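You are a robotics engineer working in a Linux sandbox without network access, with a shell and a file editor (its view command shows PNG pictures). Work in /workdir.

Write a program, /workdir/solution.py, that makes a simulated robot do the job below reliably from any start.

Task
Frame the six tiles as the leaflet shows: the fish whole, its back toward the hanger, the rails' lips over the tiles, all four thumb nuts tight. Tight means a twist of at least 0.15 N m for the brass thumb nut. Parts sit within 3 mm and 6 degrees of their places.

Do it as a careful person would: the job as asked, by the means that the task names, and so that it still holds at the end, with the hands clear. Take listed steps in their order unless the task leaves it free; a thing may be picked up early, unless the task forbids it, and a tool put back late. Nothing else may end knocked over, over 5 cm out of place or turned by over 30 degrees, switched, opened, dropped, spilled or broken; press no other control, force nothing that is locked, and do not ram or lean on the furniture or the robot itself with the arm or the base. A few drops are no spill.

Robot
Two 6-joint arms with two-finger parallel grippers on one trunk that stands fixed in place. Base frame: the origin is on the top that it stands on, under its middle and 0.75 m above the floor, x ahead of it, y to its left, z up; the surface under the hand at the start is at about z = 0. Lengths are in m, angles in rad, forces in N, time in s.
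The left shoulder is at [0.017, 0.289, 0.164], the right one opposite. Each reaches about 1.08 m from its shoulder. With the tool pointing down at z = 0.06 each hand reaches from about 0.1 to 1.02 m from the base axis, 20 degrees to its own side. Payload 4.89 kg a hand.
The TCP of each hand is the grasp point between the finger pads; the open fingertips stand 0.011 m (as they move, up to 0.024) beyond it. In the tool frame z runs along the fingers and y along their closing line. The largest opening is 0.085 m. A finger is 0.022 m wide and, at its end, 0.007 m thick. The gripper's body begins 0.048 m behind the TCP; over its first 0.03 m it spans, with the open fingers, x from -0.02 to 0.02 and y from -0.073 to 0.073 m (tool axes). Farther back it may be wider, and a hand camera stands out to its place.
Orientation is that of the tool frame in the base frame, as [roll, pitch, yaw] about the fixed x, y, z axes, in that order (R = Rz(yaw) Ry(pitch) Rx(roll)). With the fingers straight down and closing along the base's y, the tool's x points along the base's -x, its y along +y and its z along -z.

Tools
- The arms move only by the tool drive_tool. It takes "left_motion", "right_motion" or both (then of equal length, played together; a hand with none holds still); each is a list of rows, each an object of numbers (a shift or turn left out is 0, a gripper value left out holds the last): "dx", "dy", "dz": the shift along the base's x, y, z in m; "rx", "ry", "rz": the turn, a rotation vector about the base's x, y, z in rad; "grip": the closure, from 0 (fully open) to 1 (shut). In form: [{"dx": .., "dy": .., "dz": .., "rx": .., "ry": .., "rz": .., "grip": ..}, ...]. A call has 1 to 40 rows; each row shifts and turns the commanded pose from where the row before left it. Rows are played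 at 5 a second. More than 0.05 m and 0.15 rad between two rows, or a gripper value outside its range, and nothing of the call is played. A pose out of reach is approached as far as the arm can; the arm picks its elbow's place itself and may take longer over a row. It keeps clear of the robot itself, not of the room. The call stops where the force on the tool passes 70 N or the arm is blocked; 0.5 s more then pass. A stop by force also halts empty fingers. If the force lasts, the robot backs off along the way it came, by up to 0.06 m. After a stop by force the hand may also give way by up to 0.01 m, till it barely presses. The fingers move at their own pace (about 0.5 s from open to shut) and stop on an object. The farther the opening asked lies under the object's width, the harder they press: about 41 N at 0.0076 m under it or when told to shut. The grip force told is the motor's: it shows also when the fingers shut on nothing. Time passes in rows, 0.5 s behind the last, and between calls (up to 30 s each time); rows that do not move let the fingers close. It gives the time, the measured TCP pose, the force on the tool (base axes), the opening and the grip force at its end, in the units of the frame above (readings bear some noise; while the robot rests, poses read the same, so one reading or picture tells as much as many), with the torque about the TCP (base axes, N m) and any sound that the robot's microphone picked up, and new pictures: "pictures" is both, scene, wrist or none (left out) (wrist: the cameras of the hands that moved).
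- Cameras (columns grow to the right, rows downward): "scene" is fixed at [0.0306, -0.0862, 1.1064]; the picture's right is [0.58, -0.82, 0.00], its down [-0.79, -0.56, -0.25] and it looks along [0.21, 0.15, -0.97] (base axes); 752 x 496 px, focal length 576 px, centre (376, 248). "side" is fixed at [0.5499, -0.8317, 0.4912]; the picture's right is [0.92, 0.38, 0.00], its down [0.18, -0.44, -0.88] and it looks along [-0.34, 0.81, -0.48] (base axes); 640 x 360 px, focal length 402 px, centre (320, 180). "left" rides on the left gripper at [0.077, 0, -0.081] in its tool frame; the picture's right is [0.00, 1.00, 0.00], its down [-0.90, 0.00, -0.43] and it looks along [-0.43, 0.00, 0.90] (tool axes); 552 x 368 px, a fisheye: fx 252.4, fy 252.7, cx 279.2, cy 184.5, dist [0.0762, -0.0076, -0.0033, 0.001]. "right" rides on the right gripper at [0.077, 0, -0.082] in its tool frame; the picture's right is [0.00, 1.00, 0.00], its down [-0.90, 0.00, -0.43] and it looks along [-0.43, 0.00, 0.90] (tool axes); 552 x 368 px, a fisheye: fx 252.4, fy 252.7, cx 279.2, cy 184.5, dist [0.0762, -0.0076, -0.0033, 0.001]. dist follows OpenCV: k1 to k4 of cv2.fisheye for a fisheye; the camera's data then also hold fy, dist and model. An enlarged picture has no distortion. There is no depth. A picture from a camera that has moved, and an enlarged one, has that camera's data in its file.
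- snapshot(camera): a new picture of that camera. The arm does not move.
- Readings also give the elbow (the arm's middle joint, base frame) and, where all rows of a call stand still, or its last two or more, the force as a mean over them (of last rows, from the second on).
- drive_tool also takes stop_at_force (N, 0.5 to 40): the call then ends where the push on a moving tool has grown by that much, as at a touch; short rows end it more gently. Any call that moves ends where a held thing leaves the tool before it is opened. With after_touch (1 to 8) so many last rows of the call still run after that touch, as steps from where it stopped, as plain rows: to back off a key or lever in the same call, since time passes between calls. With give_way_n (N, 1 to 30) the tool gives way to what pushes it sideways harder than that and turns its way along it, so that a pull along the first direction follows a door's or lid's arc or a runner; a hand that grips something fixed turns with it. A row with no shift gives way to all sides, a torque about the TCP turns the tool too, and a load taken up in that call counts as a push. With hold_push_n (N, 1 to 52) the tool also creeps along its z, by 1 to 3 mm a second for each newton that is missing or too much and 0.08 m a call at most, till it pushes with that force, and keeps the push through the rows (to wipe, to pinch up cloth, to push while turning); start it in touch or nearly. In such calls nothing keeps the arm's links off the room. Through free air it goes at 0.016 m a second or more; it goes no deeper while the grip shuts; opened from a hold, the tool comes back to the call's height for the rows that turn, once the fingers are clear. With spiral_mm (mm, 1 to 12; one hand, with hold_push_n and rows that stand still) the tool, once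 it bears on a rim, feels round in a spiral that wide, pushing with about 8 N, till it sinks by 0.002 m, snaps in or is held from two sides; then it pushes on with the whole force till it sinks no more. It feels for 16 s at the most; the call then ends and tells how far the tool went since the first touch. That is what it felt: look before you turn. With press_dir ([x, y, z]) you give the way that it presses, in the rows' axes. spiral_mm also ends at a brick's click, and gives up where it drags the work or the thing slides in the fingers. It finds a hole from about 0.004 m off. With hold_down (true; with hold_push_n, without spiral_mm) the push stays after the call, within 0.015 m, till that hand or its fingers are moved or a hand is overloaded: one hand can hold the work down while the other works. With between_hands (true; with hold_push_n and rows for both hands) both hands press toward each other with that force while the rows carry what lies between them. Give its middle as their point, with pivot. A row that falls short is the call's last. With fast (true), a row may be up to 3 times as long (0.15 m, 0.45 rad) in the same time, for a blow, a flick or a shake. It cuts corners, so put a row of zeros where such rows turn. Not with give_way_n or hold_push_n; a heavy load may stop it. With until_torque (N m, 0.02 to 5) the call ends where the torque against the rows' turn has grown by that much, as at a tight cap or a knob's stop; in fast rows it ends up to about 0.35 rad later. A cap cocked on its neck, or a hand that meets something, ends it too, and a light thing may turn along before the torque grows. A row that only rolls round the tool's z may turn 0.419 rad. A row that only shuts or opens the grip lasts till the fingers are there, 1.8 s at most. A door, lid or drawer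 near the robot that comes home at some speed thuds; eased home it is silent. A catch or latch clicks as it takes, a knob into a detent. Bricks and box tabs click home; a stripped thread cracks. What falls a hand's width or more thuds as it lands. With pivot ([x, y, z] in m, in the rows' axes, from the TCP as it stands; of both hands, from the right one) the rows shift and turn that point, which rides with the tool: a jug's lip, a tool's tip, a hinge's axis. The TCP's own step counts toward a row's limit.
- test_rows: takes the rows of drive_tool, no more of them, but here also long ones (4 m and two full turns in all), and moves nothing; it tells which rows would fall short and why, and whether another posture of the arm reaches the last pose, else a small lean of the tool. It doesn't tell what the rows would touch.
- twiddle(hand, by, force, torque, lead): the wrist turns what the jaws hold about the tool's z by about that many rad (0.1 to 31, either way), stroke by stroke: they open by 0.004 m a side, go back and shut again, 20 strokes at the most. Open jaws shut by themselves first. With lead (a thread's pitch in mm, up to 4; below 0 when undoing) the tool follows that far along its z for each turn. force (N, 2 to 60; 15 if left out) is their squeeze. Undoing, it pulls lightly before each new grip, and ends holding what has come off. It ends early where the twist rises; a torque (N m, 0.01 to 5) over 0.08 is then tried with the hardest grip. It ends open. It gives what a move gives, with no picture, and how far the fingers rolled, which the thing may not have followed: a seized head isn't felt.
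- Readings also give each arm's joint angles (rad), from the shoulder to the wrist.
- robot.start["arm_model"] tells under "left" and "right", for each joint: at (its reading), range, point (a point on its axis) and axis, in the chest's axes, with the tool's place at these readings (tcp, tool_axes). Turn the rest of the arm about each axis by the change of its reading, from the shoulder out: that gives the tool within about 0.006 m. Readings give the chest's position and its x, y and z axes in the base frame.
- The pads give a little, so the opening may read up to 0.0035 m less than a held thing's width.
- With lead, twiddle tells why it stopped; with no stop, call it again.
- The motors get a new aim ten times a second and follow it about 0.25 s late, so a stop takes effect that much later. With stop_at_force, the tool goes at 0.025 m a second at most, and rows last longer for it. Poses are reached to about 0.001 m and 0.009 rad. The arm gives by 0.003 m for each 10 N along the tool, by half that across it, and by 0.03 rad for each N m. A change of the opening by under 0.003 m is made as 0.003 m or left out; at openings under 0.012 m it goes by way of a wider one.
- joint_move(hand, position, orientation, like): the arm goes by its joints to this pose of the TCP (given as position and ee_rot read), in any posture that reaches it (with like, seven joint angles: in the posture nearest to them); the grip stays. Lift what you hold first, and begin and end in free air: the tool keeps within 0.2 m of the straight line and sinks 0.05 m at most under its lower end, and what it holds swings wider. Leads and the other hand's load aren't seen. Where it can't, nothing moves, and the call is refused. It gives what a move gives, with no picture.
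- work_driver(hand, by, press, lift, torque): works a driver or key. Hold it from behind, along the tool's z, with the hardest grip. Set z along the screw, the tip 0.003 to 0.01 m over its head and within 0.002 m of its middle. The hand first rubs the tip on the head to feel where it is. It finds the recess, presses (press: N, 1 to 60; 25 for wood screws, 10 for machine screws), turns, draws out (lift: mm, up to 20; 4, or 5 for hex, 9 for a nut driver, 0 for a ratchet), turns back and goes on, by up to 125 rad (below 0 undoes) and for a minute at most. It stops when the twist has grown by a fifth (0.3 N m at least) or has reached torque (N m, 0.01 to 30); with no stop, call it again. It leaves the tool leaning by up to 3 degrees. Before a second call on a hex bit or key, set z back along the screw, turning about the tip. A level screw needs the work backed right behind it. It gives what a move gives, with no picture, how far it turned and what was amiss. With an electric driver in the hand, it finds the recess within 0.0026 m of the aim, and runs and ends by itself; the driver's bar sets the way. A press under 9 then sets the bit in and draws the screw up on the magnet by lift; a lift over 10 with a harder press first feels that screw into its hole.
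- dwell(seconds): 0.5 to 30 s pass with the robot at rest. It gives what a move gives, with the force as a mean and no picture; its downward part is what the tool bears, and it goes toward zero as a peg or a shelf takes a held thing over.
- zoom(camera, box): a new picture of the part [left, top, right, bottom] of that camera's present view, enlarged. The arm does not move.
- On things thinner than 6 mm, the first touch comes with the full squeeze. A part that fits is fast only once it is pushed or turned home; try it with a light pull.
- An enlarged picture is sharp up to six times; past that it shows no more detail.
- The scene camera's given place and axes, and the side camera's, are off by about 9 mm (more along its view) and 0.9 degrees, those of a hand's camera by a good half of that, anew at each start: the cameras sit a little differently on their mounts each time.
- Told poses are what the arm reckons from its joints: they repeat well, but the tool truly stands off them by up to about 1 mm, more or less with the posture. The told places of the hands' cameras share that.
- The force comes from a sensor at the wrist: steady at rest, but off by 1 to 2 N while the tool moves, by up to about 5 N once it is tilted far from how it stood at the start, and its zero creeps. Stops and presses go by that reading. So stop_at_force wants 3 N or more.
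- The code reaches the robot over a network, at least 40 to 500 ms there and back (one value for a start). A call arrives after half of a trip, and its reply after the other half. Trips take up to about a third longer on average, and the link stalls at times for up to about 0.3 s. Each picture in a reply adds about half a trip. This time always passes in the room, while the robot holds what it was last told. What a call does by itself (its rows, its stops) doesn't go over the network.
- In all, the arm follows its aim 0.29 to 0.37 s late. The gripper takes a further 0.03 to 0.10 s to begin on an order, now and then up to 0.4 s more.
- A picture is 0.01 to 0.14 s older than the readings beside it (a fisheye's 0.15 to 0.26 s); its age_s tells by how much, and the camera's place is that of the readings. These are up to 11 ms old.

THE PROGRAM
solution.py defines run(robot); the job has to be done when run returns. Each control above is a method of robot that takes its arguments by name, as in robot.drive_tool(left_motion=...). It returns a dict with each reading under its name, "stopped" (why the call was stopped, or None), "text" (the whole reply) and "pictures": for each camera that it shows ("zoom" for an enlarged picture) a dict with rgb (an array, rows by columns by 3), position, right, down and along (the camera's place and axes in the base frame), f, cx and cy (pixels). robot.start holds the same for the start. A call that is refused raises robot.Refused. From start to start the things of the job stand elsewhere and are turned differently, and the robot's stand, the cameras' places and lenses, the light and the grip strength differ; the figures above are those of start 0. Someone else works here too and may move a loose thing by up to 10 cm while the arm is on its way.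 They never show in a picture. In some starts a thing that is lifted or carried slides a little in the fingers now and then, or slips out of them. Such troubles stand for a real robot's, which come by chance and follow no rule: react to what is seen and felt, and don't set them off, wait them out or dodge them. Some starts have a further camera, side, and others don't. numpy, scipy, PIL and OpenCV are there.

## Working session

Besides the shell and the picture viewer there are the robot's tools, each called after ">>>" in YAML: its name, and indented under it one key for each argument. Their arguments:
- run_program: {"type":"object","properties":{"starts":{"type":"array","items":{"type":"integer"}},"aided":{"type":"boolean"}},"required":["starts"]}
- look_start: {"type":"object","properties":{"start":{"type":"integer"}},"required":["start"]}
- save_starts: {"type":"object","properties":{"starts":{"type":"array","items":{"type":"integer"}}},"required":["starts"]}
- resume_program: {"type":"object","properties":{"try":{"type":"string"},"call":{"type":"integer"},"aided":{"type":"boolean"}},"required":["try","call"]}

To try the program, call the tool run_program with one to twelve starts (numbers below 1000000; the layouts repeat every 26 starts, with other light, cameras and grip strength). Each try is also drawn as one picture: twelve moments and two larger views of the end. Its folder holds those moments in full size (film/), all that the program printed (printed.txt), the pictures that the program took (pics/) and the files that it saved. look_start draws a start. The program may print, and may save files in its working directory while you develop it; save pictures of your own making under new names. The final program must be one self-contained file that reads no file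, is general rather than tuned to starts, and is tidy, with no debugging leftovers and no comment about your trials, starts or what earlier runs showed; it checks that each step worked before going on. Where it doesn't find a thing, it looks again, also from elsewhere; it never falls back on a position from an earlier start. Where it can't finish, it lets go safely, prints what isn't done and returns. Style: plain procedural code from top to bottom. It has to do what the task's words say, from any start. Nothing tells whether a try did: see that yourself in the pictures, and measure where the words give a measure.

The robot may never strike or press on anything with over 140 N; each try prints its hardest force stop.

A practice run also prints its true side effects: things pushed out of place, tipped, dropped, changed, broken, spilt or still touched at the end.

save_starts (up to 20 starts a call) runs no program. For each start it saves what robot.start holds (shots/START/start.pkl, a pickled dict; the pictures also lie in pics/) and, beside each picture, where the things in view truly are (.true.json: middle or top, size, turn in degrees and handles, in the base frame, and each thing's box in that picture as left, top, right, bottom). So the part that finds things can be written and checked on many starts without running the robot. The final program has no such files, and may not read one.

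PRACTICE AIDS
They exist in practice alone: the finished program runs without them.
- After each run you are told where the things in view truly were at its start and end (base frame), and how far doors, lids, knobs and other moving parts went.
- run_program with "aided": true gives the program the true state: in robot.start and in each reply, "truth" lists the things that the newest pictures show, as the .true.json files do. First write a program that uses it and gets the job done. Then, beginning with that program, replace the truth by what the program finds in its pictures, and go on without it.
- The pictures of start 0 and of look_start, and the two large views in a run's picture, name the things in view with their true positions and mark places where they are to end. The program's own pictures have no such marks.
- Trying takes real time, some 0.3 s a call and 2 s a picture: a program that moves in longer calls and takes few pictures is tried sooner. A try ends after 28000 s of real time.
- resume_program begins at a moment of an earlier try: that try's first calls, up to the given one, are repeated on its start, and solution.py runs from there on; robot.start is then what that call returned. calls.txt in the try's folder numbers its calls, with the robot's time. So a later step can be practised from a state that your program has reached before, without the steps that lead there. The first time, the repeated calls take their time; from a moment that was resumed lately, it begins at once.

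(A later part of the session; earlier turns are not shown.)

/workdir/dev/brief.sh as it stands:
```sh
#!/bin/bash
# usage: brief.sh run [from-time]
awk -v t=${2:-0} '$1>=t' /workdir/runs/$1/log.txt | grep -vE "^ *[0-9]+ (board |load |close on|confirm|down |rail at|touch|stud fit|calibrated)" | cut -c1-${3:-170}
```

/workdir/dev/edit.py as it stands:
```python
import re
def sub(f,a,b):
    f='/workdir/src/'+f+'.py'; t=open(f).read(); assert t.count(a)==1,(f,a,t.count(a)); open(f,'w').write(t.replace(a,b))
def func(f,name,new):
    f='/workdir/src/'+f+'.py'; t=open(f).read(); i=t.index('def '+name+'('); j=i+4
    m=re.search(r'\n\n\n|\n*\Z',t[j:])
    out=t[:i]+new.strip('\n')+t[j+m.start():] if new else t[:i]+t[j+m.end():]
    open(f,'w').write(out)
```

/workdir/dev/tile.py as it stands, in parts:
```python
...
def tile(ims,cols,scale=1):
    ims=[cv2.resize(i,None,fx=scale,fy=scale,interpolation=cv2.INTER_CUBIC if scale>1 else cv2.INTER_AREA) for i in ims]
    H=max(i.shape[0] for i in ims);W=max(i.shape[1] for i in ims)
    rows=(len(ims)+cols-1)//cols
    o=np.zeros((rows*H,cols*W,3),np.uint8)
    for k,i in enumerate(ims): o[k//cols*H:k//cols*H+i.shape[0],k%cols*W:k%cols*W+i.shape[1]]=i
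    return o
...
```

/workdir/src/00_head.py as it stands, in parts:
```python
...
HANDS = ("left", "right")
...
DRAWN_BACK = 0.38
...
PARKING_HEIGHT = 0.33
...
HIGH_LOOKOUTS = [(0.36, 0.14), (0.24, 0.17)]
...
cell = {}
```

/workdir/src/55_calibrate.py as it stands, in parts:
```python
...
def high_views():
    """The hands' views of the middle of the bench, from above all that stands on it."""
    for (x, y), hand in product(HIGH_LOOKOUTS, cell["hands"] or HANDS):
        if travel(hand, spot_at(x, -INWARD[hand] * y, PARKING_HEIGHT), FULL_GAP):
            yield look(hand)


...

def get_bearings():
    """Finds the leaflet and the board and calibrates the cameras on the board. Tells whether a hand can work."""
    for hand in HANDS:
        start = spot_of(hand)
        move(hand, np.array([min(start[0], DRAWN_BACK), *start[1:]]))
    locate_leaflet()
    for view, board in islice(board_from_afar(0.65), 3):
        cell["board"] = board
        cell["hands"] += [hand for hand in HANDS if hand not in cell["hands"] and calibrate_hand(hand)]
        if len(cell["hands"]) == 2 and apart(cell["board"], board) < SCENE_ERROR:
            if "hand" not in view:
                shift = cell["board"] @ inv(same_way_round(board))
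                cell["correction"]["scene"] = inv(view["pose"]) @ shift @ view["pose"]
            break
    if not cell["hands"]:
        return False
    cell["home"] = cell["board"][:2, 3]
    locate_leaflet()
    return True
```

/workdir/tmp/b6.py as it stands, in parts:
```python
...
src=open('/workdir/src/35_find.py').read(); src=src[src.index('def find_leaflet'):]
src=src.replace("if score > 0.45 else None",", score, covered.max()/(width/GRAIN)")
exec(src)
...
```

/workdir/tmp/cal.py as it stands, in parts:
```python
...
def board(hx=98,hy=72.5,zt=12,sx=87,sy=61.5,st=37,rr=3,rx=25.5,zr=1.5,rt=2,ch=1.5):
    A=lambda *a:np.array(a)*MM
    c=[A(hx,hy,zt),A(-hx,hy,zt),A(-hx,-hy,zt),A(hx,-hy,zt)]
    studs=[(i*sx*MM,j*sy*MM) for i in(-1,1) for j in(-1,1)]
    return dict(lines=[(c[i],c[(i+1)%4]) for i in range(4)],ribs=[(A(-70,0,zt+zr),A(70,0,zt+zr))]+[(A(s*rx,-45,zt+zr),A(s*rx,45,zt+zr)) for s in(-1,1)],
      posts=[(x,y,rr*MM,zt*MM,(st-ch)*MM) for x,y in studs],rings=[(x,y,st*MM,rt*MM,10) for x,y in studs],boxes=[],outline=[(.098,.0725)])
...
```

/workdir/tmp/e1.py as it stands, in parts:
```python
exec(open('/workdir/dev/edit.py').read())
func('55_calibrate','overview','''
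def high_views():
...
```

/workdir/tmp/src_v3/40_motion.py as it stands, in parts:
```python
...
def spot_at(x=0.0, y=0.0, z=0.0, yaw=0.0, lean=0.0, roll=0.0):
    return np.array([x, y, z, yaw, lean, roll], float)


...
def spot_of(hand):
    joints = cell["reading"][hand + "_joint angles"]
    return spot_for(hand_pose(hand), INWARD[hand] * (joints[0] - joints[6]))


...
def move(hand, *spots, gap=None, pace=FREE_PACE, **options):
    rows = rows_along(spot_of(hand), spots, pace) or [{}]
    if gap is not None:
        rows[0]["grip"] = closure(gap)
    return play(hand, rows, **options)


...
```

View /workdir/runs/050_start123/film.png

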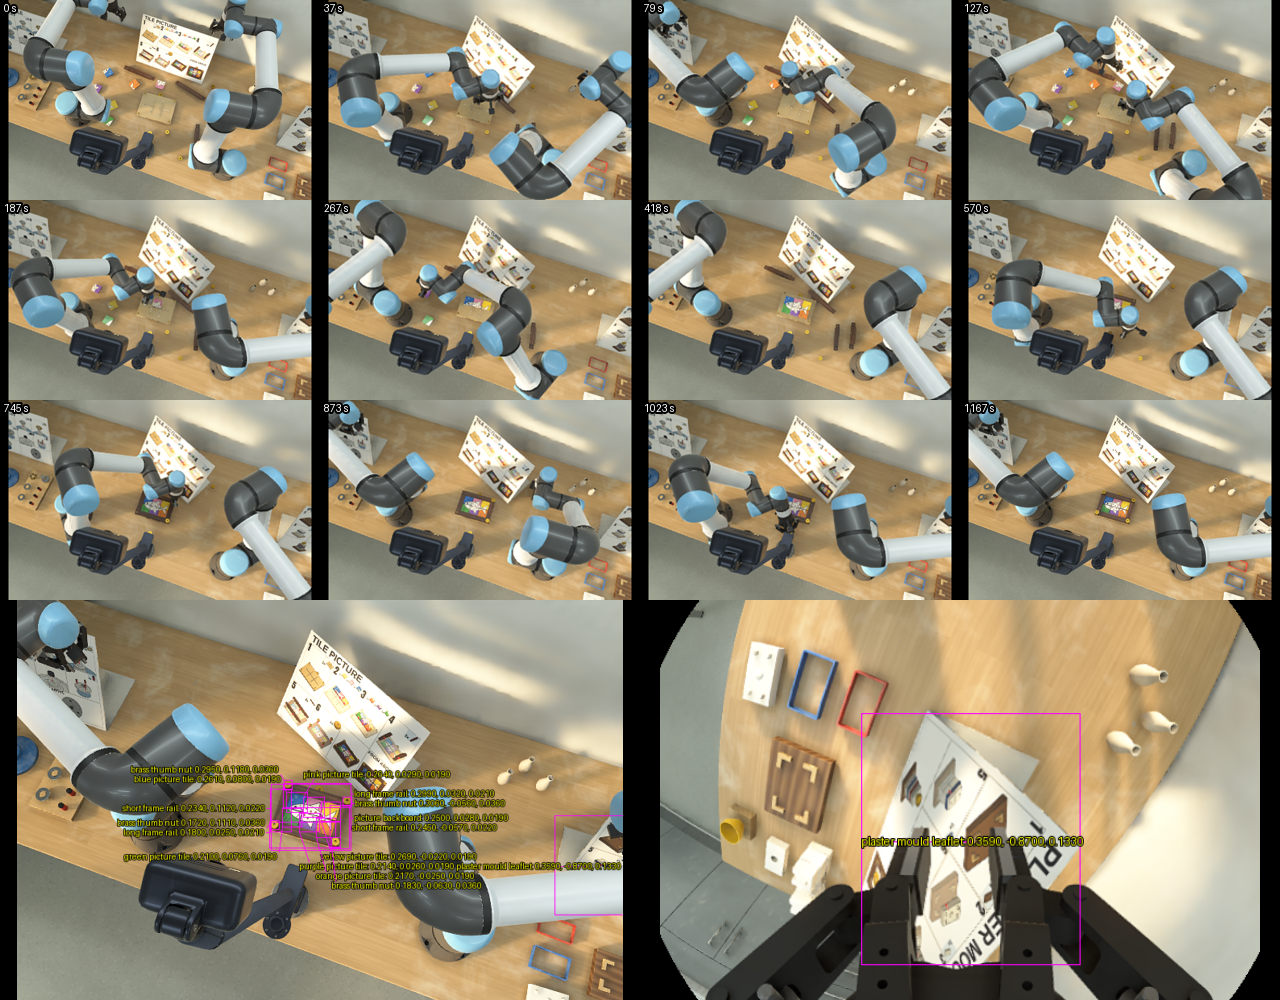

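```bash
cd /workdir; cat > tmp/e2.py <<'E'
exec(open('/workdir/dev/edit.py').read())
sub('55_calibrate','''def get_bearings():
    """Finds the leaflet and the board and calibrates the cameras on the board. Tells whether a hand can work."""
    for hand in HANDS:
        start = spot_of(hand)
        move(hand, np.array([min(start[0], DRAWN_BACK), *start[1:]]))
''','''def draw_back(hand):
    """Lifts the hand over all that stands on the bench, and only then draws it toward the robot."""
    x, y, z, *turn = spot_of(hand)
    for spot in (spot_at(x, y, max(z, PARKING_HEIGHT), *turn), spot_at(min(x, DRAWN_BACK), y, PARKING_HEIGHT, *turn)):
        move(hand, spot)


def get_bearings():
    """Finds the leaflet and the board and calibrates the cameras on the board. Tells whether a hand can work."""
    for hand in HANDS:
        draw_back(hand)
''')
sub('35_find','if score > 0.45 else None','if score > 0.55 else None')
E
python3 tmp/e2.py; ls runs/050_start123 runs/050_start123/film; python3 -c "
from PIL import Image; import glob
for f in sorted(glob.glob('runs/050_start123/film/*.png')): print(f,Image.open(f).size)"; cat runs/050_start123/pics/000_scene.json
```

```text
runs/050_start123:
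calls.txt
film
film.png
pics
printed.txt
solution.py

runs/050_start123/film:
00_0s.png
01_37s.png
02_79s.png
03_127s.png
04_187s.png
05_267s.png
06_418s.png
07_570s.png
08_745s.png
09_873s.png
10_1023s.png
11_1167s.png
runs/050_start123/film/00_0s.png (640, 400)
runs/050_start123/film/01_37s.png (640, 400)
runs/050_start123/film/02_79s.png (640, 400)
runs/050_start123/film/03_127s.png (640, 400)
runs/050_start123/film/04_187s.png (640, 400)
runs/050_start123/film/05_267s.png (640, 400)
runs/050_start123/film/06_418s.png (640, 400)
runs/050_start123/film/07_570s.png (640, 400)
runs/050_start123/film/08_745s.png (640, 400)
runs/050_start123/film/09_873s.png (640, 400)
runs/050_start123/film/10_1023s.png (640, 400)
runs/050_start123/film/11_1167s.png (640, 400)
{"position": [-0.153, -0.1314, 1.3702], "right": [0.3313, -0.9435, 0.0], "down": [-0.8892, -0.3123, -0.3343], "along": [0.3154, 0.1108, -0.9425], "f": 626.0, "cx": 376.0, "cy": 248.0, "age_s": 0.083}
```

```bash
cd /workdir; cat > dev/leafmove.py <<'E'
import cv2,glob,sys,numpy as np
sift=cv2.SIFT_create(); bf=cv2.BFMatcher()
out=[];crops=[]
for d in sorted(d for p in sys.argv[1:] for d in glob.glob(f'/workdir/runs/{p}*')):
    fs=sorted(glob.glob(d+'/film/*.png'))
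    if len(fs)<2: continue
    a,b=[cv2.resize(cv2.imread(f)[0:220,230:520],None,fx=3,fy=3,interpolation=cv2.INTER_CUBIC) for f in (fs[0],fs[-1])]
    pale=((b.min(2)>190)).astype(np.uint8)
    pale=cv2.morphologyEx(pale,cv2.MORPH_CLOSE,np.ones((41,41),np.uint8))
    ka,da=sift.detectAndCompute(a,None); kb,db=sift.detectAndCompute(b,pale)
    if db is None: out.append((d.split('/')[-1],0,-1)); continue
    m=[x for x,y in bf.knnMatch(db,da,k=2) if x.distance<.6*y.distance]
    s=np.array([np.subtract(kb[x.queryIdx].pt,ka[x.trainIdx].pt)/3 for x in m]).reshape(-1,2)
    r=np.linalg.norm(s,axis=1)
    out.append((d.split('/')[-1],len(m),round(float(np.median(r)),2) if len(m) else -1))
print(len(out),'runs; least matches',min(o[1] for o in out))
print([o for o in out if o[2]>.15 or o[1]<25])
E
python3 dev/leafmove.py 04 050 051 052
```

```text
112 runs; least matches 0
[('040_start40', 2, 62.62), ('040_start42', 0, -1), ('040_start44', 3, 100.65), ('040_start46', 22, 0.02), ('040_start47', 3, 0.01), ('040_start48', 0, -1), ('040_start50', 0, -1), ('042_start50', 0, -1), ('042_start55', 0, -1), ('042_start57', 7, 0.02), ('042_start58', 0, -1), ('042_start59', 0, -1), ('043_start63', 0, -1), ('043_start68', 0, -1), ('044_start74', 17, 0.01), ('044_start76', 2, 27.22), ('044_start78', 1, 0.01), ('044_start79', 1, 145.38), ('045_start79', 2, 148.09), ('046_start94', 11, 0.08), ('047_start101', 6, 69.86), ('047_start102', 2, 122.38), ('047_start99', 3, 0.01), ('048_start110', 0, -1), ('048_start118', 3, 0.04), ('050_start123', 130, 21.75), ('050_start128', 2, 29.54), ('050_start129', 22, 0.01), ('052_start123', 151, 19.43), ('052_start128', 0, -1)]
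```

```bash
cd /workdir; cat > tmp/b8.py <<'E'
import cv2,glob,numpy as np,sys
sys.path.insert(0,'dev'); from tile import tile
R="040_start40 040_start42 040_start44 040_start47 040_start48 040_start50 042_start55 042_start57 042_start58 042_start59 043_start63 043_start68 044_start76 044_start78 044_start79 047_start101 047_start102 047_start99 048_start110 048_start118 050_start128 046_start94 044_start74 050_start129".split()
ims=[]
for r in R:
    fs=sorted(glob.glob(f'runs/{r}/film/*.png')); a,b=[cv2.imread(f,0) for f in (fs[0],fs[-1])]
    im=np.dstack([b,b,a]); im=cv2.resize(im,(400,250),interpolation=cv2.INTER_AREA); cv2.putText(im,r,(3,245),0,.5,(0,255,255),1); ims.append(im)
cv2.imwrite('tmp/ov.png',tile(ims,4,1))
E
python3 tmp/b8.py
```

```text
(no output)
```

View /workdir/tmp/ov.png

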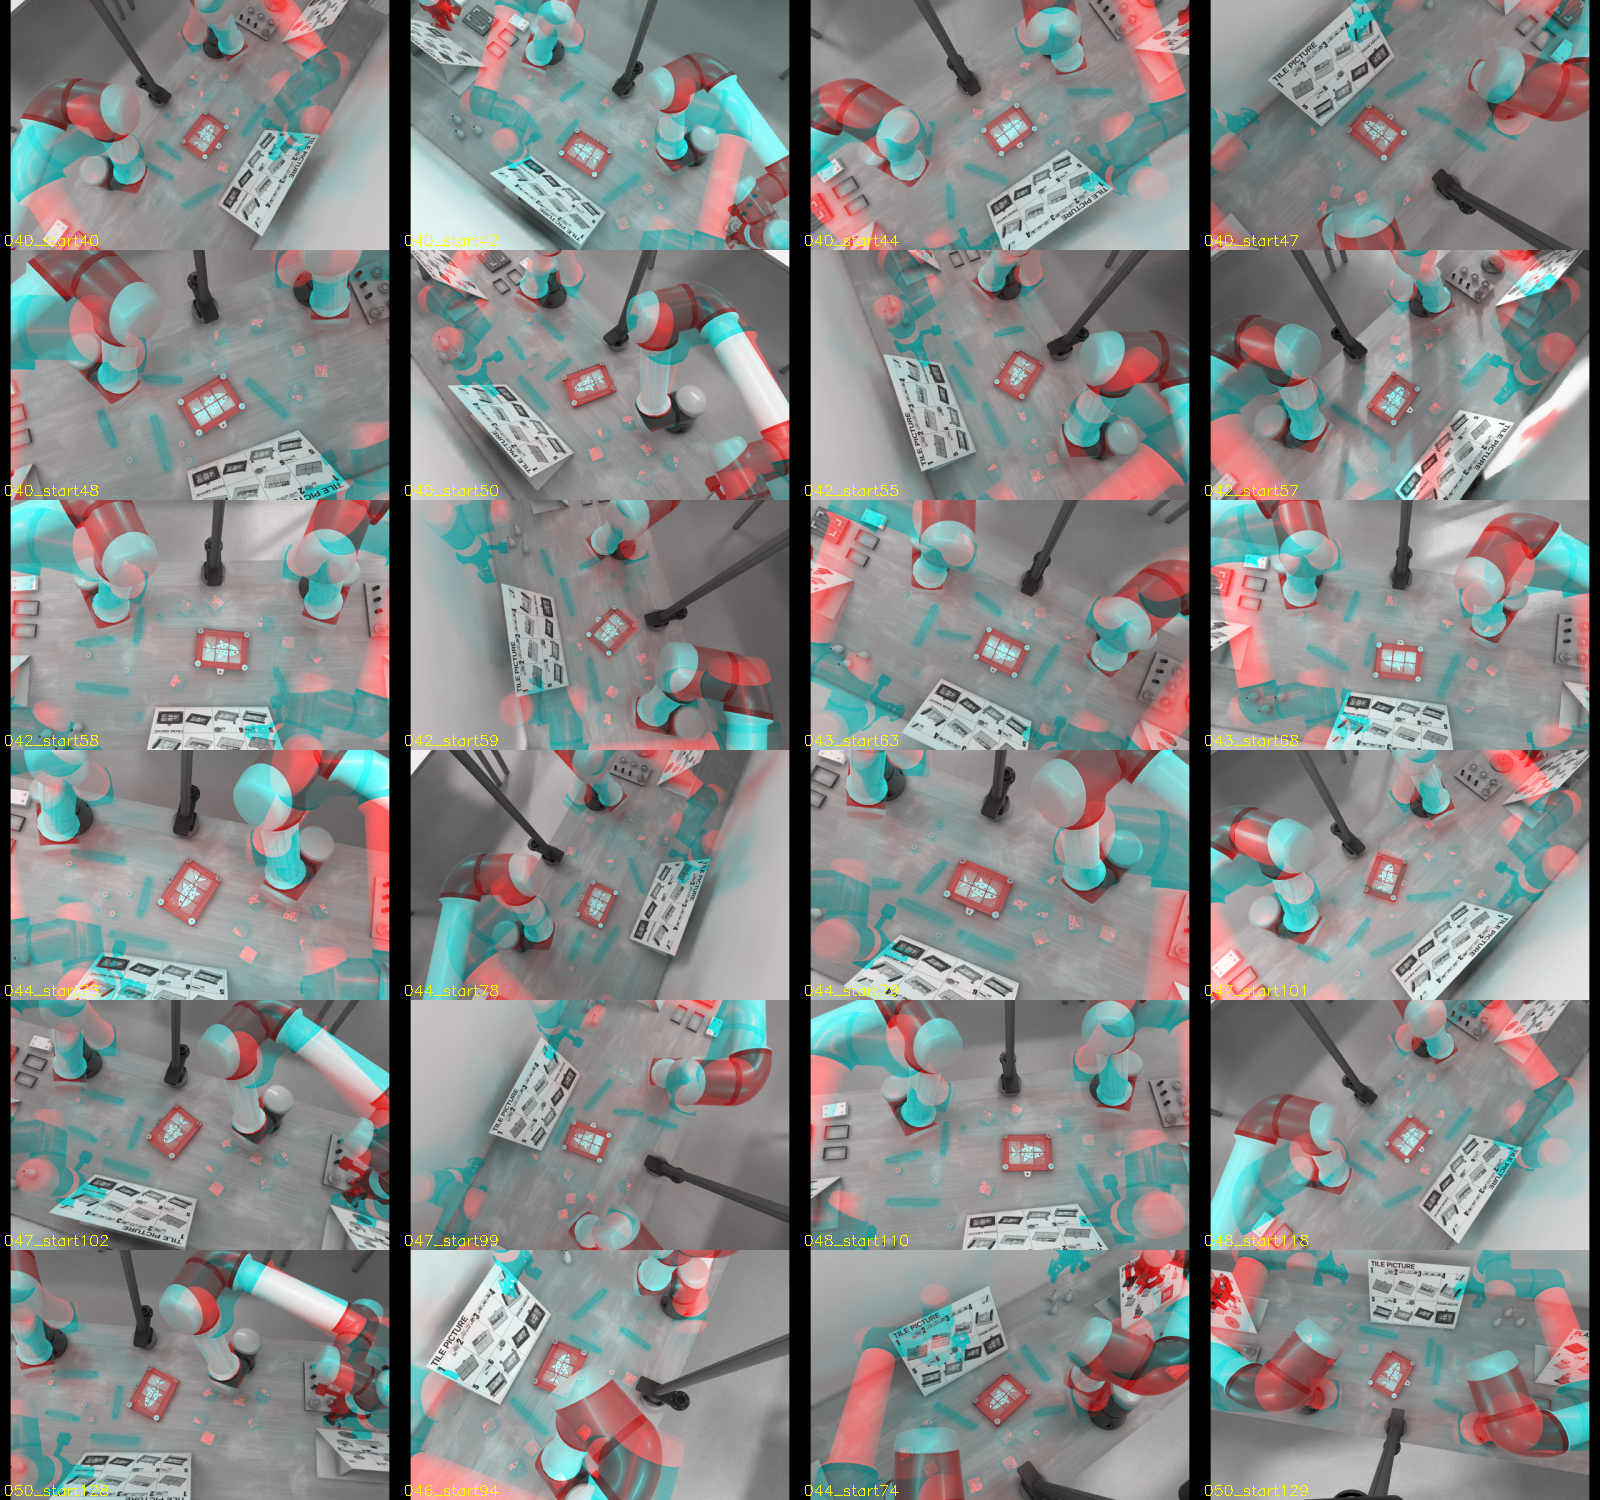

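```bash
cd /workdir; cat > dev/leafmove.py <<'E'
import cv2,glob,sys,numpy as np
sift=cv2.SIFT_create(); bf=cv2.BFMatcher()
out=[]
for d in sorted(d for p in sys.argv[1:] for d in glob.glob(f'/workdir/runs/{p}*')):
    fs=sorted(glob.glob(d+'/film/*.png'))
    if len(fs)<2: continue
    a,b=[cv2.resize(cv2.imread(f),None,fx=2,fy=2,interpolation=cv2.INTER_CUBIC) for f in (fs[0],fs[-1])]
    ka,da=sift.detectAndCompute(a,None); kb,db=sift.detectAndCompute(b,None)
    m=[x for x,y in bf.knnMatch(db,da,k=2) if x.distance<.55*y.distance]
    p=np.array([ka[x.trainIdx].pt for x in m])/2; s=np.array([kb[x.queryIdx].pt for x in m])/2-p
    r=np.linalg.norm(s,axis=1); mv=(r>.4)&(r<60); p,s=p[mv],s[mv]
    near=(np.linalg.norm(p[:,None]-p,axis=2)<30)&(np.linalg.norm(s[:,None]-s,axis=2)<.3+.3*np.linalg.norm(s,axis=1))
    k=near.sum(1) if len(p) else np.array([0])
    out.append((d.split('/')[-1],int((r<.4).sum()),int(k.max()),*( [p[k.argmax()].round().tolist(),s[k.argmax()].round(1).tolist()] if len(p) else [])))
print(len(out),'runs; least still matches',min(o[1] for o in out))
for o in out:
    if o[2]>=5: print(o)
E
python3 dev/leafmove.py 04 050 051 052
```

```text
112 runs; least still matches 296
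('040_start50', 640, 6, [494.0, 153.0], [-22.6, -25.4])
('042_start56', 843, 8, [260.0, 82.0], [-42.8, 11.5])
('042_start60', 690, 8, [463.0, 57.0], [-46.4, -25.7])
('043_start66', 672, 5, [519.0, 84.0], [-30.4, -45.9])
('046_start84', 625, 8, [160.0, 146.0], [-33.7, 30.2])
('046_start91', 654, 5, [268.0, 59.0], [-44.9, 8.9])
('047_start104', 629, 6, [462.0, 43.0], [-40.4, -36.3])
('050_start122', 734, 6, [317.0, 30.0], [-48.0, -0.1])
('050_start123', 296, 21, [344.0, 60.0], [8.2, 20.8])
('050_start124', 669, 6, [210.0, 105.0], [-37.6, 19.1])
('050_start128', 601, 6, [395.0, 56.0], [-32.3, -7.4])
('050_start131', 483, 5, [414.0, 84.0], [35.1, 28.8])
('052_start111', 675, 5, [118.0, 250.0], [0.0, 0.4])
('052_start123', 601, 20, [349.0, 61.0], [6.3, 22.7])
```

```bash
cd /workdir; python3 - <<'E'
exec(open('/workdir/dev/edit.py').read())
sub('55_calibrate','product(HIGH_LOOKOUTS, cell["hands"] or HANDS)','product(HIGH_LOOKOUTS, cell["hands"][::-1] or HANDS)')
E
sed -n 1,42p src/55_calibrate.py; tail -32 src/55_calibrate.py; dev/build.sh dev/truth.py dev/log.py dev/rec.py
```

```text
# ---------------------------------------------------------------- getting bearings

def board_points(margin):
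    return outline_corners(SHAPES["board"], cell["board"], margin)


def area_round(pose, reach):
    return pose[:2, 3] + [[-reach], [reach]]


def scene_views():
    """The scene camera's views with the arms parked in one way after another, as each way hides other things."""
    for number in (2, 1, 0, 3, 4):
        for hand in HANDS + HANDS[:1]:
            park(hand, parking_spots(hand)[number])
        yield look("scene")


def high_views():
    """The hands' views of the middle of the bench, from above all that stands on it."""
    for (x, y), hand in product(HIGH_LOOKOUTS, cell["hands"][::-1] or HANDS):
        if travel(hand, spot_at(x, -INWARD[hand] * y, PARKING_HEIGHT), FULL_GAP):
            yield look(hand)


def locate_leaflet():
    poses = (find_leaflet(view) for views in (high_views(), scene_views()) for view in views)
    cell["leaflet"] = next((pose for pose in poses if pose is not None), cell["leaflet"])
    note("leaflet", cell["leaflet"])


def board_from_afar(certainty):
    """Each distant view that shows the board, with the board's pose in it."""
    for view in (view for views in (scene_views(), high_views()) for view in views):
        pose = find_board(view, BENCH, certainty)
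        if pose is not None:
            yield view, levelled(fit_flat(view, "board", pose)[0], 0)


def viewing_spot(hand, place, number):
    """One of nine spots over a place, high and low and all round, if it leaves the arm ample room."""
    x, share = fit_edges(views, SHAPES["board"], place, [0.005] * 3 + [0.01] * 6)
    cell["correction"][hand] = cell["correction"][hand] @ small_move(x)
    cell["board"] = cell["board"] @ pose_at(x[6], x[7], 0, x[8])
    note("calibrated", hand, len(views), share)
    return share > 0.55


def draw_back(hand):
    """Lifts the hand over all that stands on the bench, and only then draws it toward the robot."""
    x, y, z, *turn = spot_of(hand)
    for spot in (spot_at(x, y, max(z, PARKING_HEIGHT), *turn), spot_at(min(x, DRAWN_BACK), y, PARKING_HEIGHT, *turn)):
        move(hand, spot)


def get_bearings():
    """Finds the leaflet and the board and calibrates the cameras on the board. Tells whether a hand can work."""
    for hand in HANDS:
        draw_back(hand)
    locate_leaflet()
    for view, board in islice(board_from_afar(0.65), 3):
        cell["board"] = board
        cell["hands"] += [hand for hand in HANDS if hand not in cell["hands"] and calibrate_hand(hand)]
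        if len(cell["hands"]) == 2 and apart(cell["board"], board) < SCENE_ERROR:
            if "hand" not in view:
                shift = cell["board"] @ inv(same_way_round(board))
                cell["correction"]["scene"] = inv(view["pose"]) @ shift @ view["pose"]
            break
    if not cell["hands"]:
        return False
    cell["home"] = cell["board"][:2, 3]
    locate_leaflet()
    return True
```

>>> run_program:
  starts: [125,123]

```text
start 125: the program ran to its end; ended at 1390 s after 735 calls; force stops 0; side effects: none; picture: runs/053_start125/film.png
truly, at the start (base frame, m): picture backboard middle [0.343, 0.028, 0.019], turned -173.0 degrees; blue picture tile middle [0.093, 0.152, 0.005], turned -95.0 degrees; pink picture tile middle [0.206, 0.258, 0.005], turned 160.0 degrees; yellow picture tile middle [0.295, 0.314, 0.005], turned -152.0 degrees; green picture tile middle [0.545, 0.23, 0.005], turned 169.0 degrees; purple picture tile middle [0.294, 0.395, 0.005], turned 128.0 degrees; orange picture tile middle [0.358, 0.218, 0.005], turned -13.0 degrees; short frame rail middle [0.231, -0.173, 0.008], turned -159.0 degrees; long frame rail middle [0.484, 0.027, 0.008], turned -89.0 degrees; short frame rail middle [0.059, -0.198, 0.008], turned 10.0 degrees; long frame rail middle [0.399, -0.183, 0.008], turned 76.0 degrees; brass thumb nut middle [0.286, -0.316, 0.007], turned -108.0 degrees; brass thumb nut middle [0.352, -0.344, 0.007], turned -131.0 degrees; brass thumb nut middle [0.281, -0.439, 0.007], turned 6.0 degrees; brass thumb nut middle [0.425, -0.348, 0.007], turned -107.0 degrees; tile picture leaflet middle [0.619, -0.03, 0.133], turned -90.0 degrees
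truly, at the end (base frame, m): picture backboard middle [0.336, 0.031, 0.019], turned -172.0 degrees; blue picture tile middle [0.388, 0.024, 0.019], turned -172.0 degrees; pink picture tile middle [0.338, 0.017, 0.019], turned -172.0 degrees; yellow picture tile middle [0.287, 0.01, 0.019], turned -172.0 degrees; green picture tile middle [0.382, 0.074, 0.019], turned -173.0 degrees; purple picture tile middle [0.331, 0.067, 0.019], turned -173.0 degrees; orange picture tile middle [0.279, 0.061, 0.019], turned -172.0 degrees; short frame rail middle [0.25, 0.031, 0.022], turned -82.0 degrees; long frame rail middle [0.342, -0.018, 0.021], turned 7.0 degrees; short frame rail middle [0.419, 0.053, 0.022], turned 98.0 degrees; long frame rail middle [0.326, 0.102, 0.021], turned -172.0 degrees; brass thumb nut middle [0.24, 0.091, 0.036], turned -139.0 degrees; brass thumb nut middle [0.256, -0.031, 0.036], turned -166.0 degrees; brass thumb nut middle [0.412, 0.115, 0.036], turned -6.0 degrees; brass thumb nut middle [0.429, -0.008, 0.036], turned -121.0 degrees; steel spindle middle [0.233, 0.639, 0.041], turned 90.0 degrees
The frame is finished.

start 123: the program ran to its end; ended at 1238 s after 741 calls; force stops 0; side effects: none; picture: runs/053_start123/film.png
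truly, at the start (base frame, m): picture backboard middle [0.253, 0.022, 0.019], turned -86.0 degrees; blue picture tile middle [0.352, 0.368, 0.005], turned 141.0 degrees; pink picture tile middle [0.383, 0.05, 0.005], turned 89.0 degrees; yellow picture tile middle [0.173, 0.263, 0.005], turned -132.0 degrees; green picture tile middle [0.081, 0.252, 0.005], turned 170.0 degrees; purple picture tile middle [0.235, 0.392, 0.005], turned -6.0 degrees; orange picture tile middle [0.334, 0.194, 0.005], turned 61.0 degrees; short frame rail middle [0.159, -0.24, 0.008], turned 12.0 degrees; long frame rail middle [0.413, 0.192, 0.008], turned -94.0 degrees; short frame rail middle [0.197, -0.322, 0.008], turned -169.0 degrees; long frame rail middle [0.405, -0.127, 0.008], turned 76.0 degrees; brass thumb nut middle [0.476, -0.245, 0.007], turned 116.0 degrees; brass thumb nut middle [0.092, 0.006, 0.007], turned -8.0 degrees; brass thumb nut middle [0.02, -0.192, 0.007], turned 40.0 degrees; brass thumb nut middle [0.129, -0.08, 0.007], turned -146.0 degrees; tile picture leaflet middle [0.572, 0.03, 0.133], turned -92.0 degrees
truly, at the end (base frame, m): picture backboard middle [0.251, 0.026, 0.019], turned -86.0 degrees; blue picture tile middle [0.262, 0.077, 0.019], turned -86.0 degrees; pink picture tile middle [0.265, 0.026, 0.019], turned -86.0 degrees; yellow picture tile middle [0.269, -0.025, 0.019], turned -86.0 degrees; green picture tile middle [0.211, 0.074, 0.019], turned -86.0 degrees; purple picture tile middle [0.215, 0.023, 0.019], turned -86.0 degrees; orange picture tile middle [0.218, -0.027, 0.019], turned -86.0 degrees; short frame rail middle [0.245, -0.061, 0.022], turned 4.0 degrees; long frame rail middle [0.18, 0.021, 0.021], turned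 -86.0 degrees; short frame rail middle [0.234, 0.11, 0.022], turned -176.0 degrees; long frame rail middle [0.3, 0.029, 0.021], turned 94.0 degrees; brass thumb nut middle [0.296, 0.116, 0.036], turned 111.0 degrees; brass thumb nut middle [0.173, 0.108, 0.036], turned -31.0 degrees; brass thumb nut middle [0.308, -0.058, 0.036], turned 33.0 degrees; brass thumb nut middle [0.184, -0.066, 0.036], turned 167.0 degrees; plaster mould leaflet middle [0.359, -0.87, 0.133], turned -90.0 degrees
A tile has slipped out of the fingers.
A tile has slipped out of the fingers.
The frame is finished.
```

```bash
cd /workdir; python3 dev/leafmove.py 053; for r in 053_start125 053_start123; do grep -E "leaflet|calibrated|towed|STOP|SOUND" runs/$r/log.txt | head -20; done; dev/brief.sh 053_start125 | grep -v "^ *[0-9]* \(slot\|confirm\|load\|board\|close\|down\)" | head -70
```

```text
2 runs; least still matches 583
  10 leaflet [528.0, -30.0, 0.0, 0.0, 0.0, -90.0]
  68 calibrated left 9 0.902
 115 calibrated right 9 0.94
 124 leaflet [524.0, -30.0, 0.0, 0.0, 0.0, -90.0]
   9 leaflet [479.9, 32.0, 0.0, -0.0, -0.0, -92.0]
  51 calibrated left 9 0.837
  90 calibrated right 9 0.867
  98 leaflet [477.1, 32.0, 0.0, -0.0, -0.0, -92.0]
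 230 STOP stopped in row 2 (right hand): the held thing left the tool; the commanded pose is now the measured one
 398 STOP stopped in row 15 (right hand): the held thing left the tool; the commanded pose is now the measured one
  10 leaflet [528.0, -30.0, 0.0, 0.0, 0.0, -90.0]
 124 leaflet [524.0, -30.0, 0.0, 0.0, 0.0, -90.0]
 163 STATE 91 pink tile real 68
 163 plan pink tile right [0.205, 0.259, 0.026, 2.806, -0.0, 0.0] [0.344, 0.012, 0.04, 3.261, -0.0, 0.0] 1 0
 204 STATE 115 blue tile real 86
 204 plan blue tile right [0.092, 0.152, 0.026, 1.489, -0.0, 0.0] [0.396, 0.018, 0.04, 0.119, -0.0, 0.0] 1 0
 237 STATE 137 yellow tile real 100
 237 plan yellow tile right [0.293, 0.314, 0.026, 0.482, -0.0, 0.0] [0.292, 0.006, 0.04, 0.117, -0.0, 0.0] 1 0
 270 STATE 161 purple tile real 115
 270 plan detour right [0.291, 0.394, 0.024, 0.655, -0.262, 0.0] [0.288, 0.329, 0.024, 0.655, -0.262, 0.0] 1 None
 292 set down [289.3, 330.5, -0.3, 0.2, -0.2, 127.4] True -0.287
 294 STATE 174 purple tile real 124
 294 plan purple tile right [0.289, 0.33, 0.026, 0.654, -0.0, 0.0] [0.338, 0.066, 0.04, 1.688, -0.0, 0.0] 1 0
 325 STATE 197 green tile real 140
 325 plan green tile left [0.543, 0.229, 0.026, 1.381, -0.0, 0.0] [0.397, 0.073, 0.04, 1.69, -0.0, 0.0] 1 0
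 375 nudge [-1.0, 0.0] 9.65 1.32
 380 STATE 230 orange tile real 162
 380 plan orange tile left [0.356, 0.219, 0.026, 1.335, -0.0, 0.0] [0.278, 0.06, 0.04, -1.451, -0.0, 0.0] 1 0
 422 nudge [1.0, 0.0] 9.66 0.68
 427 STATE 263 short rail at the tail real 183
 427 plan short rail at the tail left [0.231, -0.172, 0.033, -2.784, -0.0, 0.0] [0.256, 0.03, 0.047, -1.452, -0.0, 0.0] 1 0
 458 rubbed [0.71, 0.483, 0.696, -4.347, 4.0, 6.593] [-0.7, 2.1, 5.9] [0.05, -0.2, 0.03]
 464 STATE 286 short rail at the tail real 201
 464 plan short rail at the head left [0.059, -0.198, 0.033, -2.969, -0.0, 0.0] [0.425, 0.05, 0.047, -1.456, -0.0, 0.0] 1 0
 499 STATE 310 long rail at the back real 218
 499 plan long rail at the back left [0.482, 0.028, 0.033, -1.543, -0.0, 0.0] [0.347, -0.019, 0.047, 0.117, -0.0, 0.0] 1 0
 530 STATE 332 long rail at the back real 232
 530 plan long rail at the belly left [0.397, -0.183, 0.033, -1.818, -0.0, 0.0] [0.333, 0.099, 0.047, 0.115, -0.0, 0.0] 1 0
 564 rubbed [0.98, 0.613, 4.762, -5.05, -5.46, -4.926] [-2.1, -1.3, 11.0] [-0.11, -0.03, -0.04]
 579 rubbed [1.178, 0.213, 7.44, 2.319, 1.426, -0.136] [-0.5, 1.9, 10.8] [0.0, -0.1, -0.13]
 595 rubbed [0.642, 0.691, 6.37, -6.75, -4.096, -0.075] [-4.1, -0.3, 11.5] [-0.05, 0.05, -0.09]
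 609 rubbed [0.835, -0.466, 7.93, -1.65, 8.773, -2.002] [1.0, 1.2, 6.7] [-0.11, 0.09, -0.01]
 618 rubbed [1.535, 0.034, 5.43, 0.35, 1.773, -3.002] [0.4, -0.3, 10.2] [-0.2, -0.08, 0.01]
 632 rubbed [1.358, 0.087, 6.019, -3.994, -4.53, -5.026] [-1.8, -1.1, 12.7] [-0.1, -0.04, 0.02]
 642 set down [400.3, -183.4, 12.1, -0.0, -0.3, 75.6] True 12.1
 645 MISLAID [400.3, -183.4, 12.1, -0.0, -0.3, 75.6] True
 645 STATE 395 long rail at the back real 306
 671 examine long rail None [398.2, -180.5, 7.5, 0.0, 0.0, 75.1] [399.8, -180.9, 0.4, 1.5, 1.0, 75.2] 0.752
 671 STATE 410 long rail at the back real 319
 671 STATE 410 pink tile real 319
 683 STATE 414 blue tile real 322
 688 STATE 418 yellow tile real 324
 692 STATE 422 purple tile real 326
 697 STATE 426 green tile real 329
 701 STATE 430 orange tile real 331
 712 nudge [0.0, -1.0] 1.86 0.477
 716 STATE 442 long rail at the back real 337
 716 plan long rail at the belly right [0.398, -0.18, 0.033, -1.829, -0.0, 0.0] [0.327, 0.101, 0.047, 0.147, -0.0, 0.0] 1 0
 758 STATE 465 thumb nut 1 real 353
 758 plan thumb nut 1 right [0.351, -0.343, 0.029, 0.349, -0.0, 0.0] [0.259, -0.032, 0.058, 0.496, -0.0, 0.0] 1 2.44
 893 run down 38.7 True [0.2, -1.0, -5.9, 31.0, -4.0, 2.0]
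 894 tight [0.29] 0.02
 898 STATE 525 thumb nut 1 real 431
 898 plan thumb nut 4 right [0.425, -0.347, 0.029, 0.349, -0.0, 0.0] [0.431, -0.008, 0.058, 0.498, -0.0, 0.0] 1 2.44
1030 run down 38.4 True [0.1, 0.1, -6.0, 7.0, 3.0, 0.0]
1035 tight [0.12, 0.05, 0.19, 0.26] 0.01
1038 STATE 588 thumb nut 1 real 518
1038 plan thumb nut 3 left [0.286, -0.315, 0.029, 1.047, -0.0, 0.0] [0.239, 0.089, 0.058, 1.194, -0.0, 0.0] 1 2.44
1193 run down 38.4 True [-0.3, 0.8, -6.0, 31.0, 1.0, 1.185]
1198 tight [0.12, 0.08, 0.13, 0.26] -0.02
1201 STATE 655 thumb nut 1 real 622
1201 plan detour right [0.281, -0.441, 0.027, 1.745, -0.262, 0.0] [0.32, -0.333, 0.027, 1.745, -0.262, 0.0] 1 None
1231 set down [321.1, -329.4, -0.7, 0.0, -0.2, -0.0] True -0.748
1233 STATE 668 thumb nut 1 real 635
1233 plan thumb nut 2 right [0.321, -0.329, 0.029, 1.745, -0.0, 0.0] [0.413, 0.115, 0.058, 1.877, -0.0, 0.0] 1 2.44
1376 run down 38.4 True [-0.2, 0.1, -5.7, 14.0, -0.0, 2.0]
1380 tight [0.11, 0.22, 0.27] 0.02
```

View /workdir/runs/053_start123/film.png

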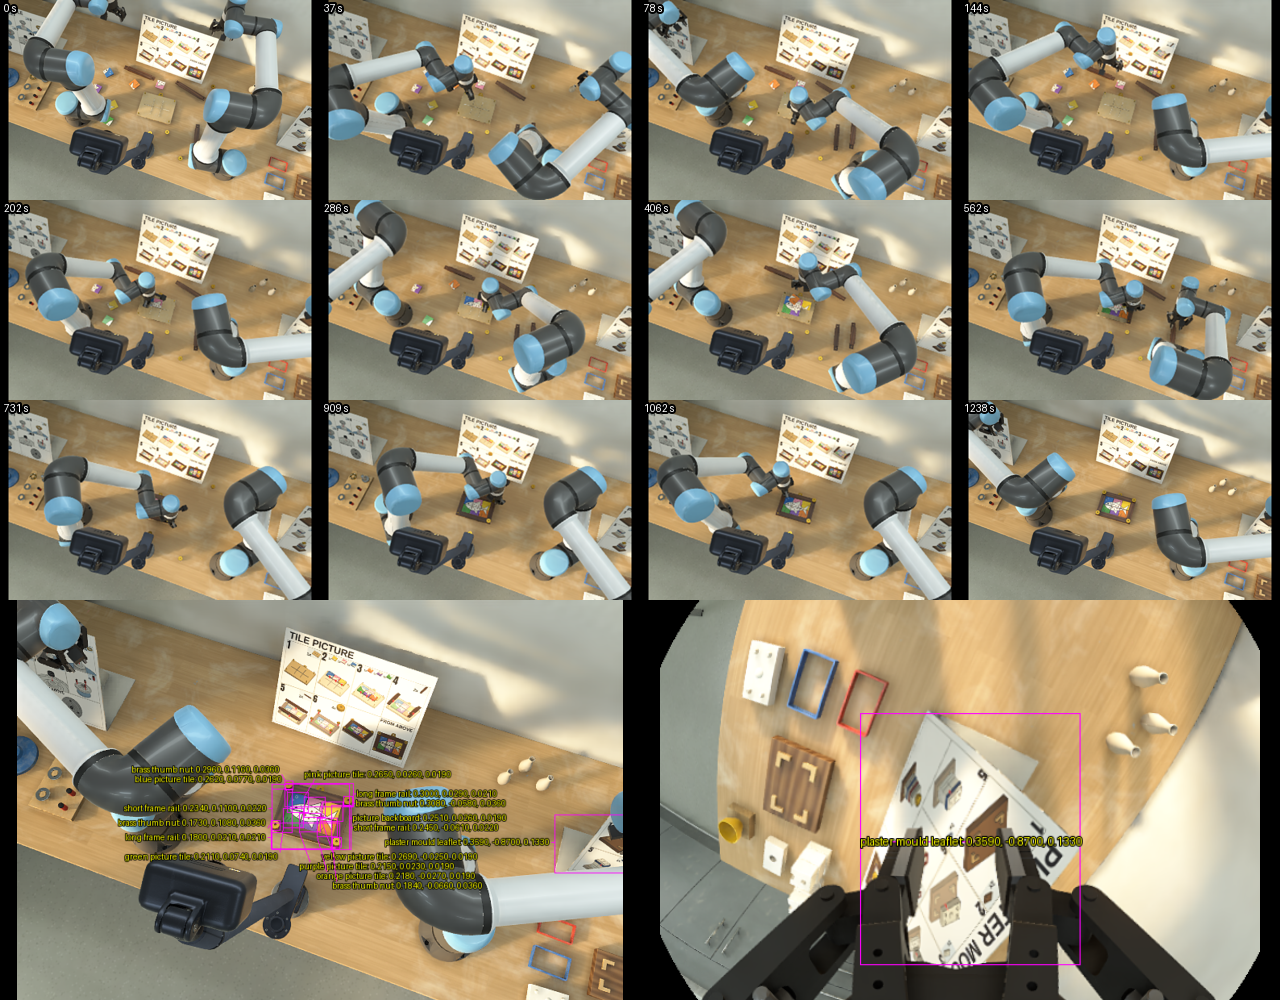

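```bash
cd /workdir; awk '$1>=499 && $1<=760' runs/053_start125/log.txt | grep -v "board \[" | cut -c1-170 | head -130
```

```text
 499 board doubtful 0.657 0.336
 499 board moved [-0.1, -0.1, 0.7, -0.2, -0.3, -0.1]
 499 slot short rail at the head [0.4, -0.5, 1.0, 0.3, -0.5, 0.0] 0.739
 499 STATE 310 long rail at the back real 218
 499 plan long rail at the back left [0.482, 0.028, 0.033, -1.543, -0.0, 0.0] [0.347, -0.019, 0.047, 0.117, -0.0, 0.0] 1 0
 503 confirm long rail None 0.613 [0.4, 1.5, 0.7, 0.0, 0.1, -0.3]
 511 close on left [0.246, 0.31, 0.506, -0.174, -2.0, 1.593] 0.026 32.6
 518 load [1.4, 0.7, -0.5, 0.1, 0.3, 0.1] 0.873 [0.564, 0.873, 0.781, 0.763, 0.809]
 518 board doubtful 0.674 0.712
 518 board moved [0.7, 0.4, 0.8, 0.1, -0.2, -0.2]
 522 rail at [0.436, 0.06, 9.139, 1.297, -5.0, -3.593] [-0.2, 0.3, -0.3] [-0.05, -0.03, 0.02]
 525 rail at [0.836, -0.74, 0.239, 1.297, -2.0, 0.593] [-0.7, 1.9, 6.2] [0.03, 0.08, 0.02]
 530 board moved [0.0, 0.1, 0.7, -0.1, -0.2, 0.1]
 530 slot long rail at the back [0.3, -0.1, 0.1, -0.2, 0.3, 0.0] 0.811
 530 STATE 332 long rail at the back real 232
 530 plan long rail at the belly left [0.397, -0.183, 0.033, -1.818, -0.0, 0.0] [0.333, 0.099, 0.047, 0.115, -0.0, 0.0] 1 0
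 536 confirm long rail None 0.677 [0.4, -0.4, 0.3, -0.0, -0.1, 0.1]
 543 close on left [-0.092, 0.473, -0.094, 0.194, -7.0, -3.593] 0.026 32.3
 550 load [2.1, 0.8, -1.0, 0.1, 2.4, 0.1] 0.786 [0.72, 0.72, 0.786, 0.623, 0.732]
 550 board moved [-0.1, -0.5, 0.8, -0.2, -0.0, 0.1]
 555 rail at [0.58, 0.013, 10.362, -3.05, 5.54, -1.926] [-0.2, 0.6, 3.0] [-0.1, 0.15, -0.01]
 558 rail at [1.08, 0.413, 5.262, -3.05, 1.54, 0.074] [-0.2, 0.4, -0.1] [-0.12, 0.0, -0.03]
 564 rubbed [0.98, 0.613, 4.762, -5.05, -5.46, -4.926] [-2.1, -1.3, 11.0] [-0.11, -0.03, -0.04]
 566 load [3.2, 0.6, 2.0, 0.1, 5.6, -0.1] 0.788 [0.529, 0.788, 0.742, 0.637, 0.742]
 566 board moved [0.4, 0.6, 0.2, 0.1, -0.0, 0.0]
 570 rail at [0.878, -0.687, 10.54, -0.681, 8.426, -0.136] [0.3, 0.2, 0.0] [-0.03, 0.02, 0.01]
 573 rail at [0.878, 0.113, 8.54, -0.681, 8.426, -2.136] [0.6, 0.1, 1.3] [-0.04, 0.05, 0.03]
 579 rubbed [1.178, 0.213, 7.44, 2.319, 1.426, -0.136] [-0.5, 1.9, 10.8] [0.0, -0.1, -0.13]
 582 load [5.2, 0.7, 1.4, 0.1, 9.8, 0.0] 0.826 [0.408, 0.826, 0.742, 0.259, 0.76]
 582 board moved [1.3, -0.5, -0.2, 0.0, 0.2, 1.0]
 586 rail at [0.042, 0.291, 9.77, -3.75, -0.096, 0.925] [-0.3, 0.0, 1.3] [-0.06, 0.05, -0.01]
 589 rail at [0.242, 0.691, 8.87, -6.75, -2.096, 1.11] [0.1, -0.1, 2.3] [-0.11, 0.07, -0.1]
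 595 rubbed [0.642, 0.691, 6.37, -6.75, -4.096, -0.075] [-4.1, -0.3, 11.5] [-0.05, 0.05, -0.09]
 597 load [2.3, -0.5, 0.7, -0.1, 3.6, 0.8] 0.497 [0.358, 0.497, 0.439, 0.319, 0.42]
 597 board moved [1.3, -0.8, 0.1, -0.1, 0.1, 0.1]
 603 rail at [-1.165, 0.434, 14.23, -2.65, -0.227, 2.184] [-0.2, -0.4, 1.2] [0.01, -0.09, -0.01]
 609 rubbed [0.835, -0.466, 7.93, -1.65, 8.773, -2.002] [1.0, 1.2, 6.7] [-0.11, 0.09, -0.01]
 612 rail at [1.435, 0.034, 5.73, 0.35, 5.773, -7.002] [-0.3, -2.6, 1.3] [-0.12, -0.11, 0.0]
 618 rubbed [1.535, 0.034, 5.43, 0.35, 1.773, -3.002] [0.4, -0.3, 10.2] [-0.2, -0.08, 0.01]
 620 load [3.8, 0.7, 2.0, 0.1, 7.3, 0.1] 0.821 [0.55, 0.821, 0.706, 0.682, 0.711]
 620 board moved [0.1, -0.1, 0.3, -0.3, 0.1, 0.1]
 624 rail at [0.158, -0.413, 10.219, -5.994, -5.53, -3.026] [1.2, -0.7, 0.8] [-0.05, -0.04, -0.09]
 626 rail at [0.458, 0.087, 8.219, -4.994, -1.53, -7.026] [-0.2, -0.5, 0.0] [-0.06, -0.04, 0.05]
 632 rubbed [1.358, 0.087, 6.019, -3.994, -4.53, -5.026] [-1.8, -1.1, 12.7] [-0.1, -0.04, 0.02]
 642 set down [400.3, -183.4, 12.1, -0.0, -0.3, 75.6] True 12.1
 645 MISLAID [400.3, -183.4, 12.1, -0.0, -0.3, 75.6] True
 645 STATE 395 long rail at the back real 306
 650 board moved [1.0, -1.3, 0.9, -0.0, 0.0, 0.4]
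 671 examine long rail None [398.2, -180.5, 7.5, 0.0, 0.0, 75.1] [399.8, -180.9, 0.4, 1.5, 1.0, 75.2] 0.752
 671 STATE 410 long rail at the back real 319
 671 STATE 410 pink tile real 319
 683 board moved [0.0, 1.2, 0.4, 0.0, 0.0, -0.1]
 683 slot pink tile [-0.4, -0.2, -0.0, -0.1, -0.2, -0.1] 0.953
 683 STATE 414 blue tile real 322
 688 board moved [-0.1, 0.1, 0.3, -0.1, -0.1, -0.1]
 688 slot blue tile [0.7, -0.8, -0.3, -0.2, 0.0, 0.1] 1
 688 STATE 418 yellow tile real 324
 692 board moved [0.7, -0.3, 0.3, -0.2, -0.1, -0.0]
 692 slot yellow tile [-0.1, -1.0, -0.0, 0.2, 0.1, 0.0] 0.849
 692 STATE 422 purple tile real 326
 697 board moved [-0.6, -0.0, 0.3, -0.3, 0.0, 0.2]
 697 slot purple tile [0.2, 0.5, -0.4, 0.3, 0.2, 0.1] 0.873
 697 STATE 426 green tile real 329
 701 board moved [-0.3, 0.1, 0.6, -0.0, -0.1, -0.1]
 701 slot green tile [0.9, 0.7, -0.4, 0.3, 0.0, -0.0] 0.944
 701 STATE 430 orange tile real 331
 706 board moved [0.5, 0.2, 0.4, -0.2, -0.0, -0.1]
 706 slot orange tile [2.0, -1.7, -0.3, -0.3, -0.7, 0.4] 0.668
 712 nudge [0.0, -1.0] 1.86 0.477
 716 board moved [0.6, -0.1, 0.3, -0.3, 0.0, -0.0]
 716 slot orange tile [1.6, 0.5, -0.4, -0.3, -0.0, -0.0] 0.592
 716 STATE 442 long rail at the back real 337
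 716 plan long rail at the belly right [0.398, -0.18, 0.033, -1.829, -0.0, 0.0] [0.327, 0.101, 0.047, 0.147, -0.0, 0.0] 1 0
 731 confirm long rail None 0.755 [-0.7, -1.3, 0.4, 0.0, -0.1, -0.0]
 741 close on right [-0.136, 0.491, 0.706, 6.181, 4.0, -0.407] 0.026 32.4
 748 load [0.7, -0.6, -0.5, -0.1, 0.1, -0.1] 0.774 [0.774, 0.773, 0.713, 0.704, 0.668]
 748 board moved [-0.3, 0.5, 0.6, -0.3, 0.1, 0.2]
 752 rail at [0.305, 0.813, 9.903, -0.218, -5.0, -3.593] [-0.3, -0.3, 0.4] [0.02, -0.05, 0.02]
 754 rail at [0.205, 0.713, 0.203, -2.218, -2.0, -4.593] [0.1, -4.1, 6.4] [-0.08, 0.06, -0.03]
 758 board moved [0.1, -0.7, 0.9, 0.1, -0.1, -0.1]
 758 slot long rail at the belly [-0.0, -0.4, -0.0, 0.1, -0.5, 0.1] 0.896
 758 STATE 465 thumb nut 1 real 353
 758 plan thumb nut 1 right [0.351, -0.343, 0.029, 0.349, -0.0, 0.0] [0.259, -0.032, 0.058, 0.496, -0.0, 0.0] 1 2.44
```

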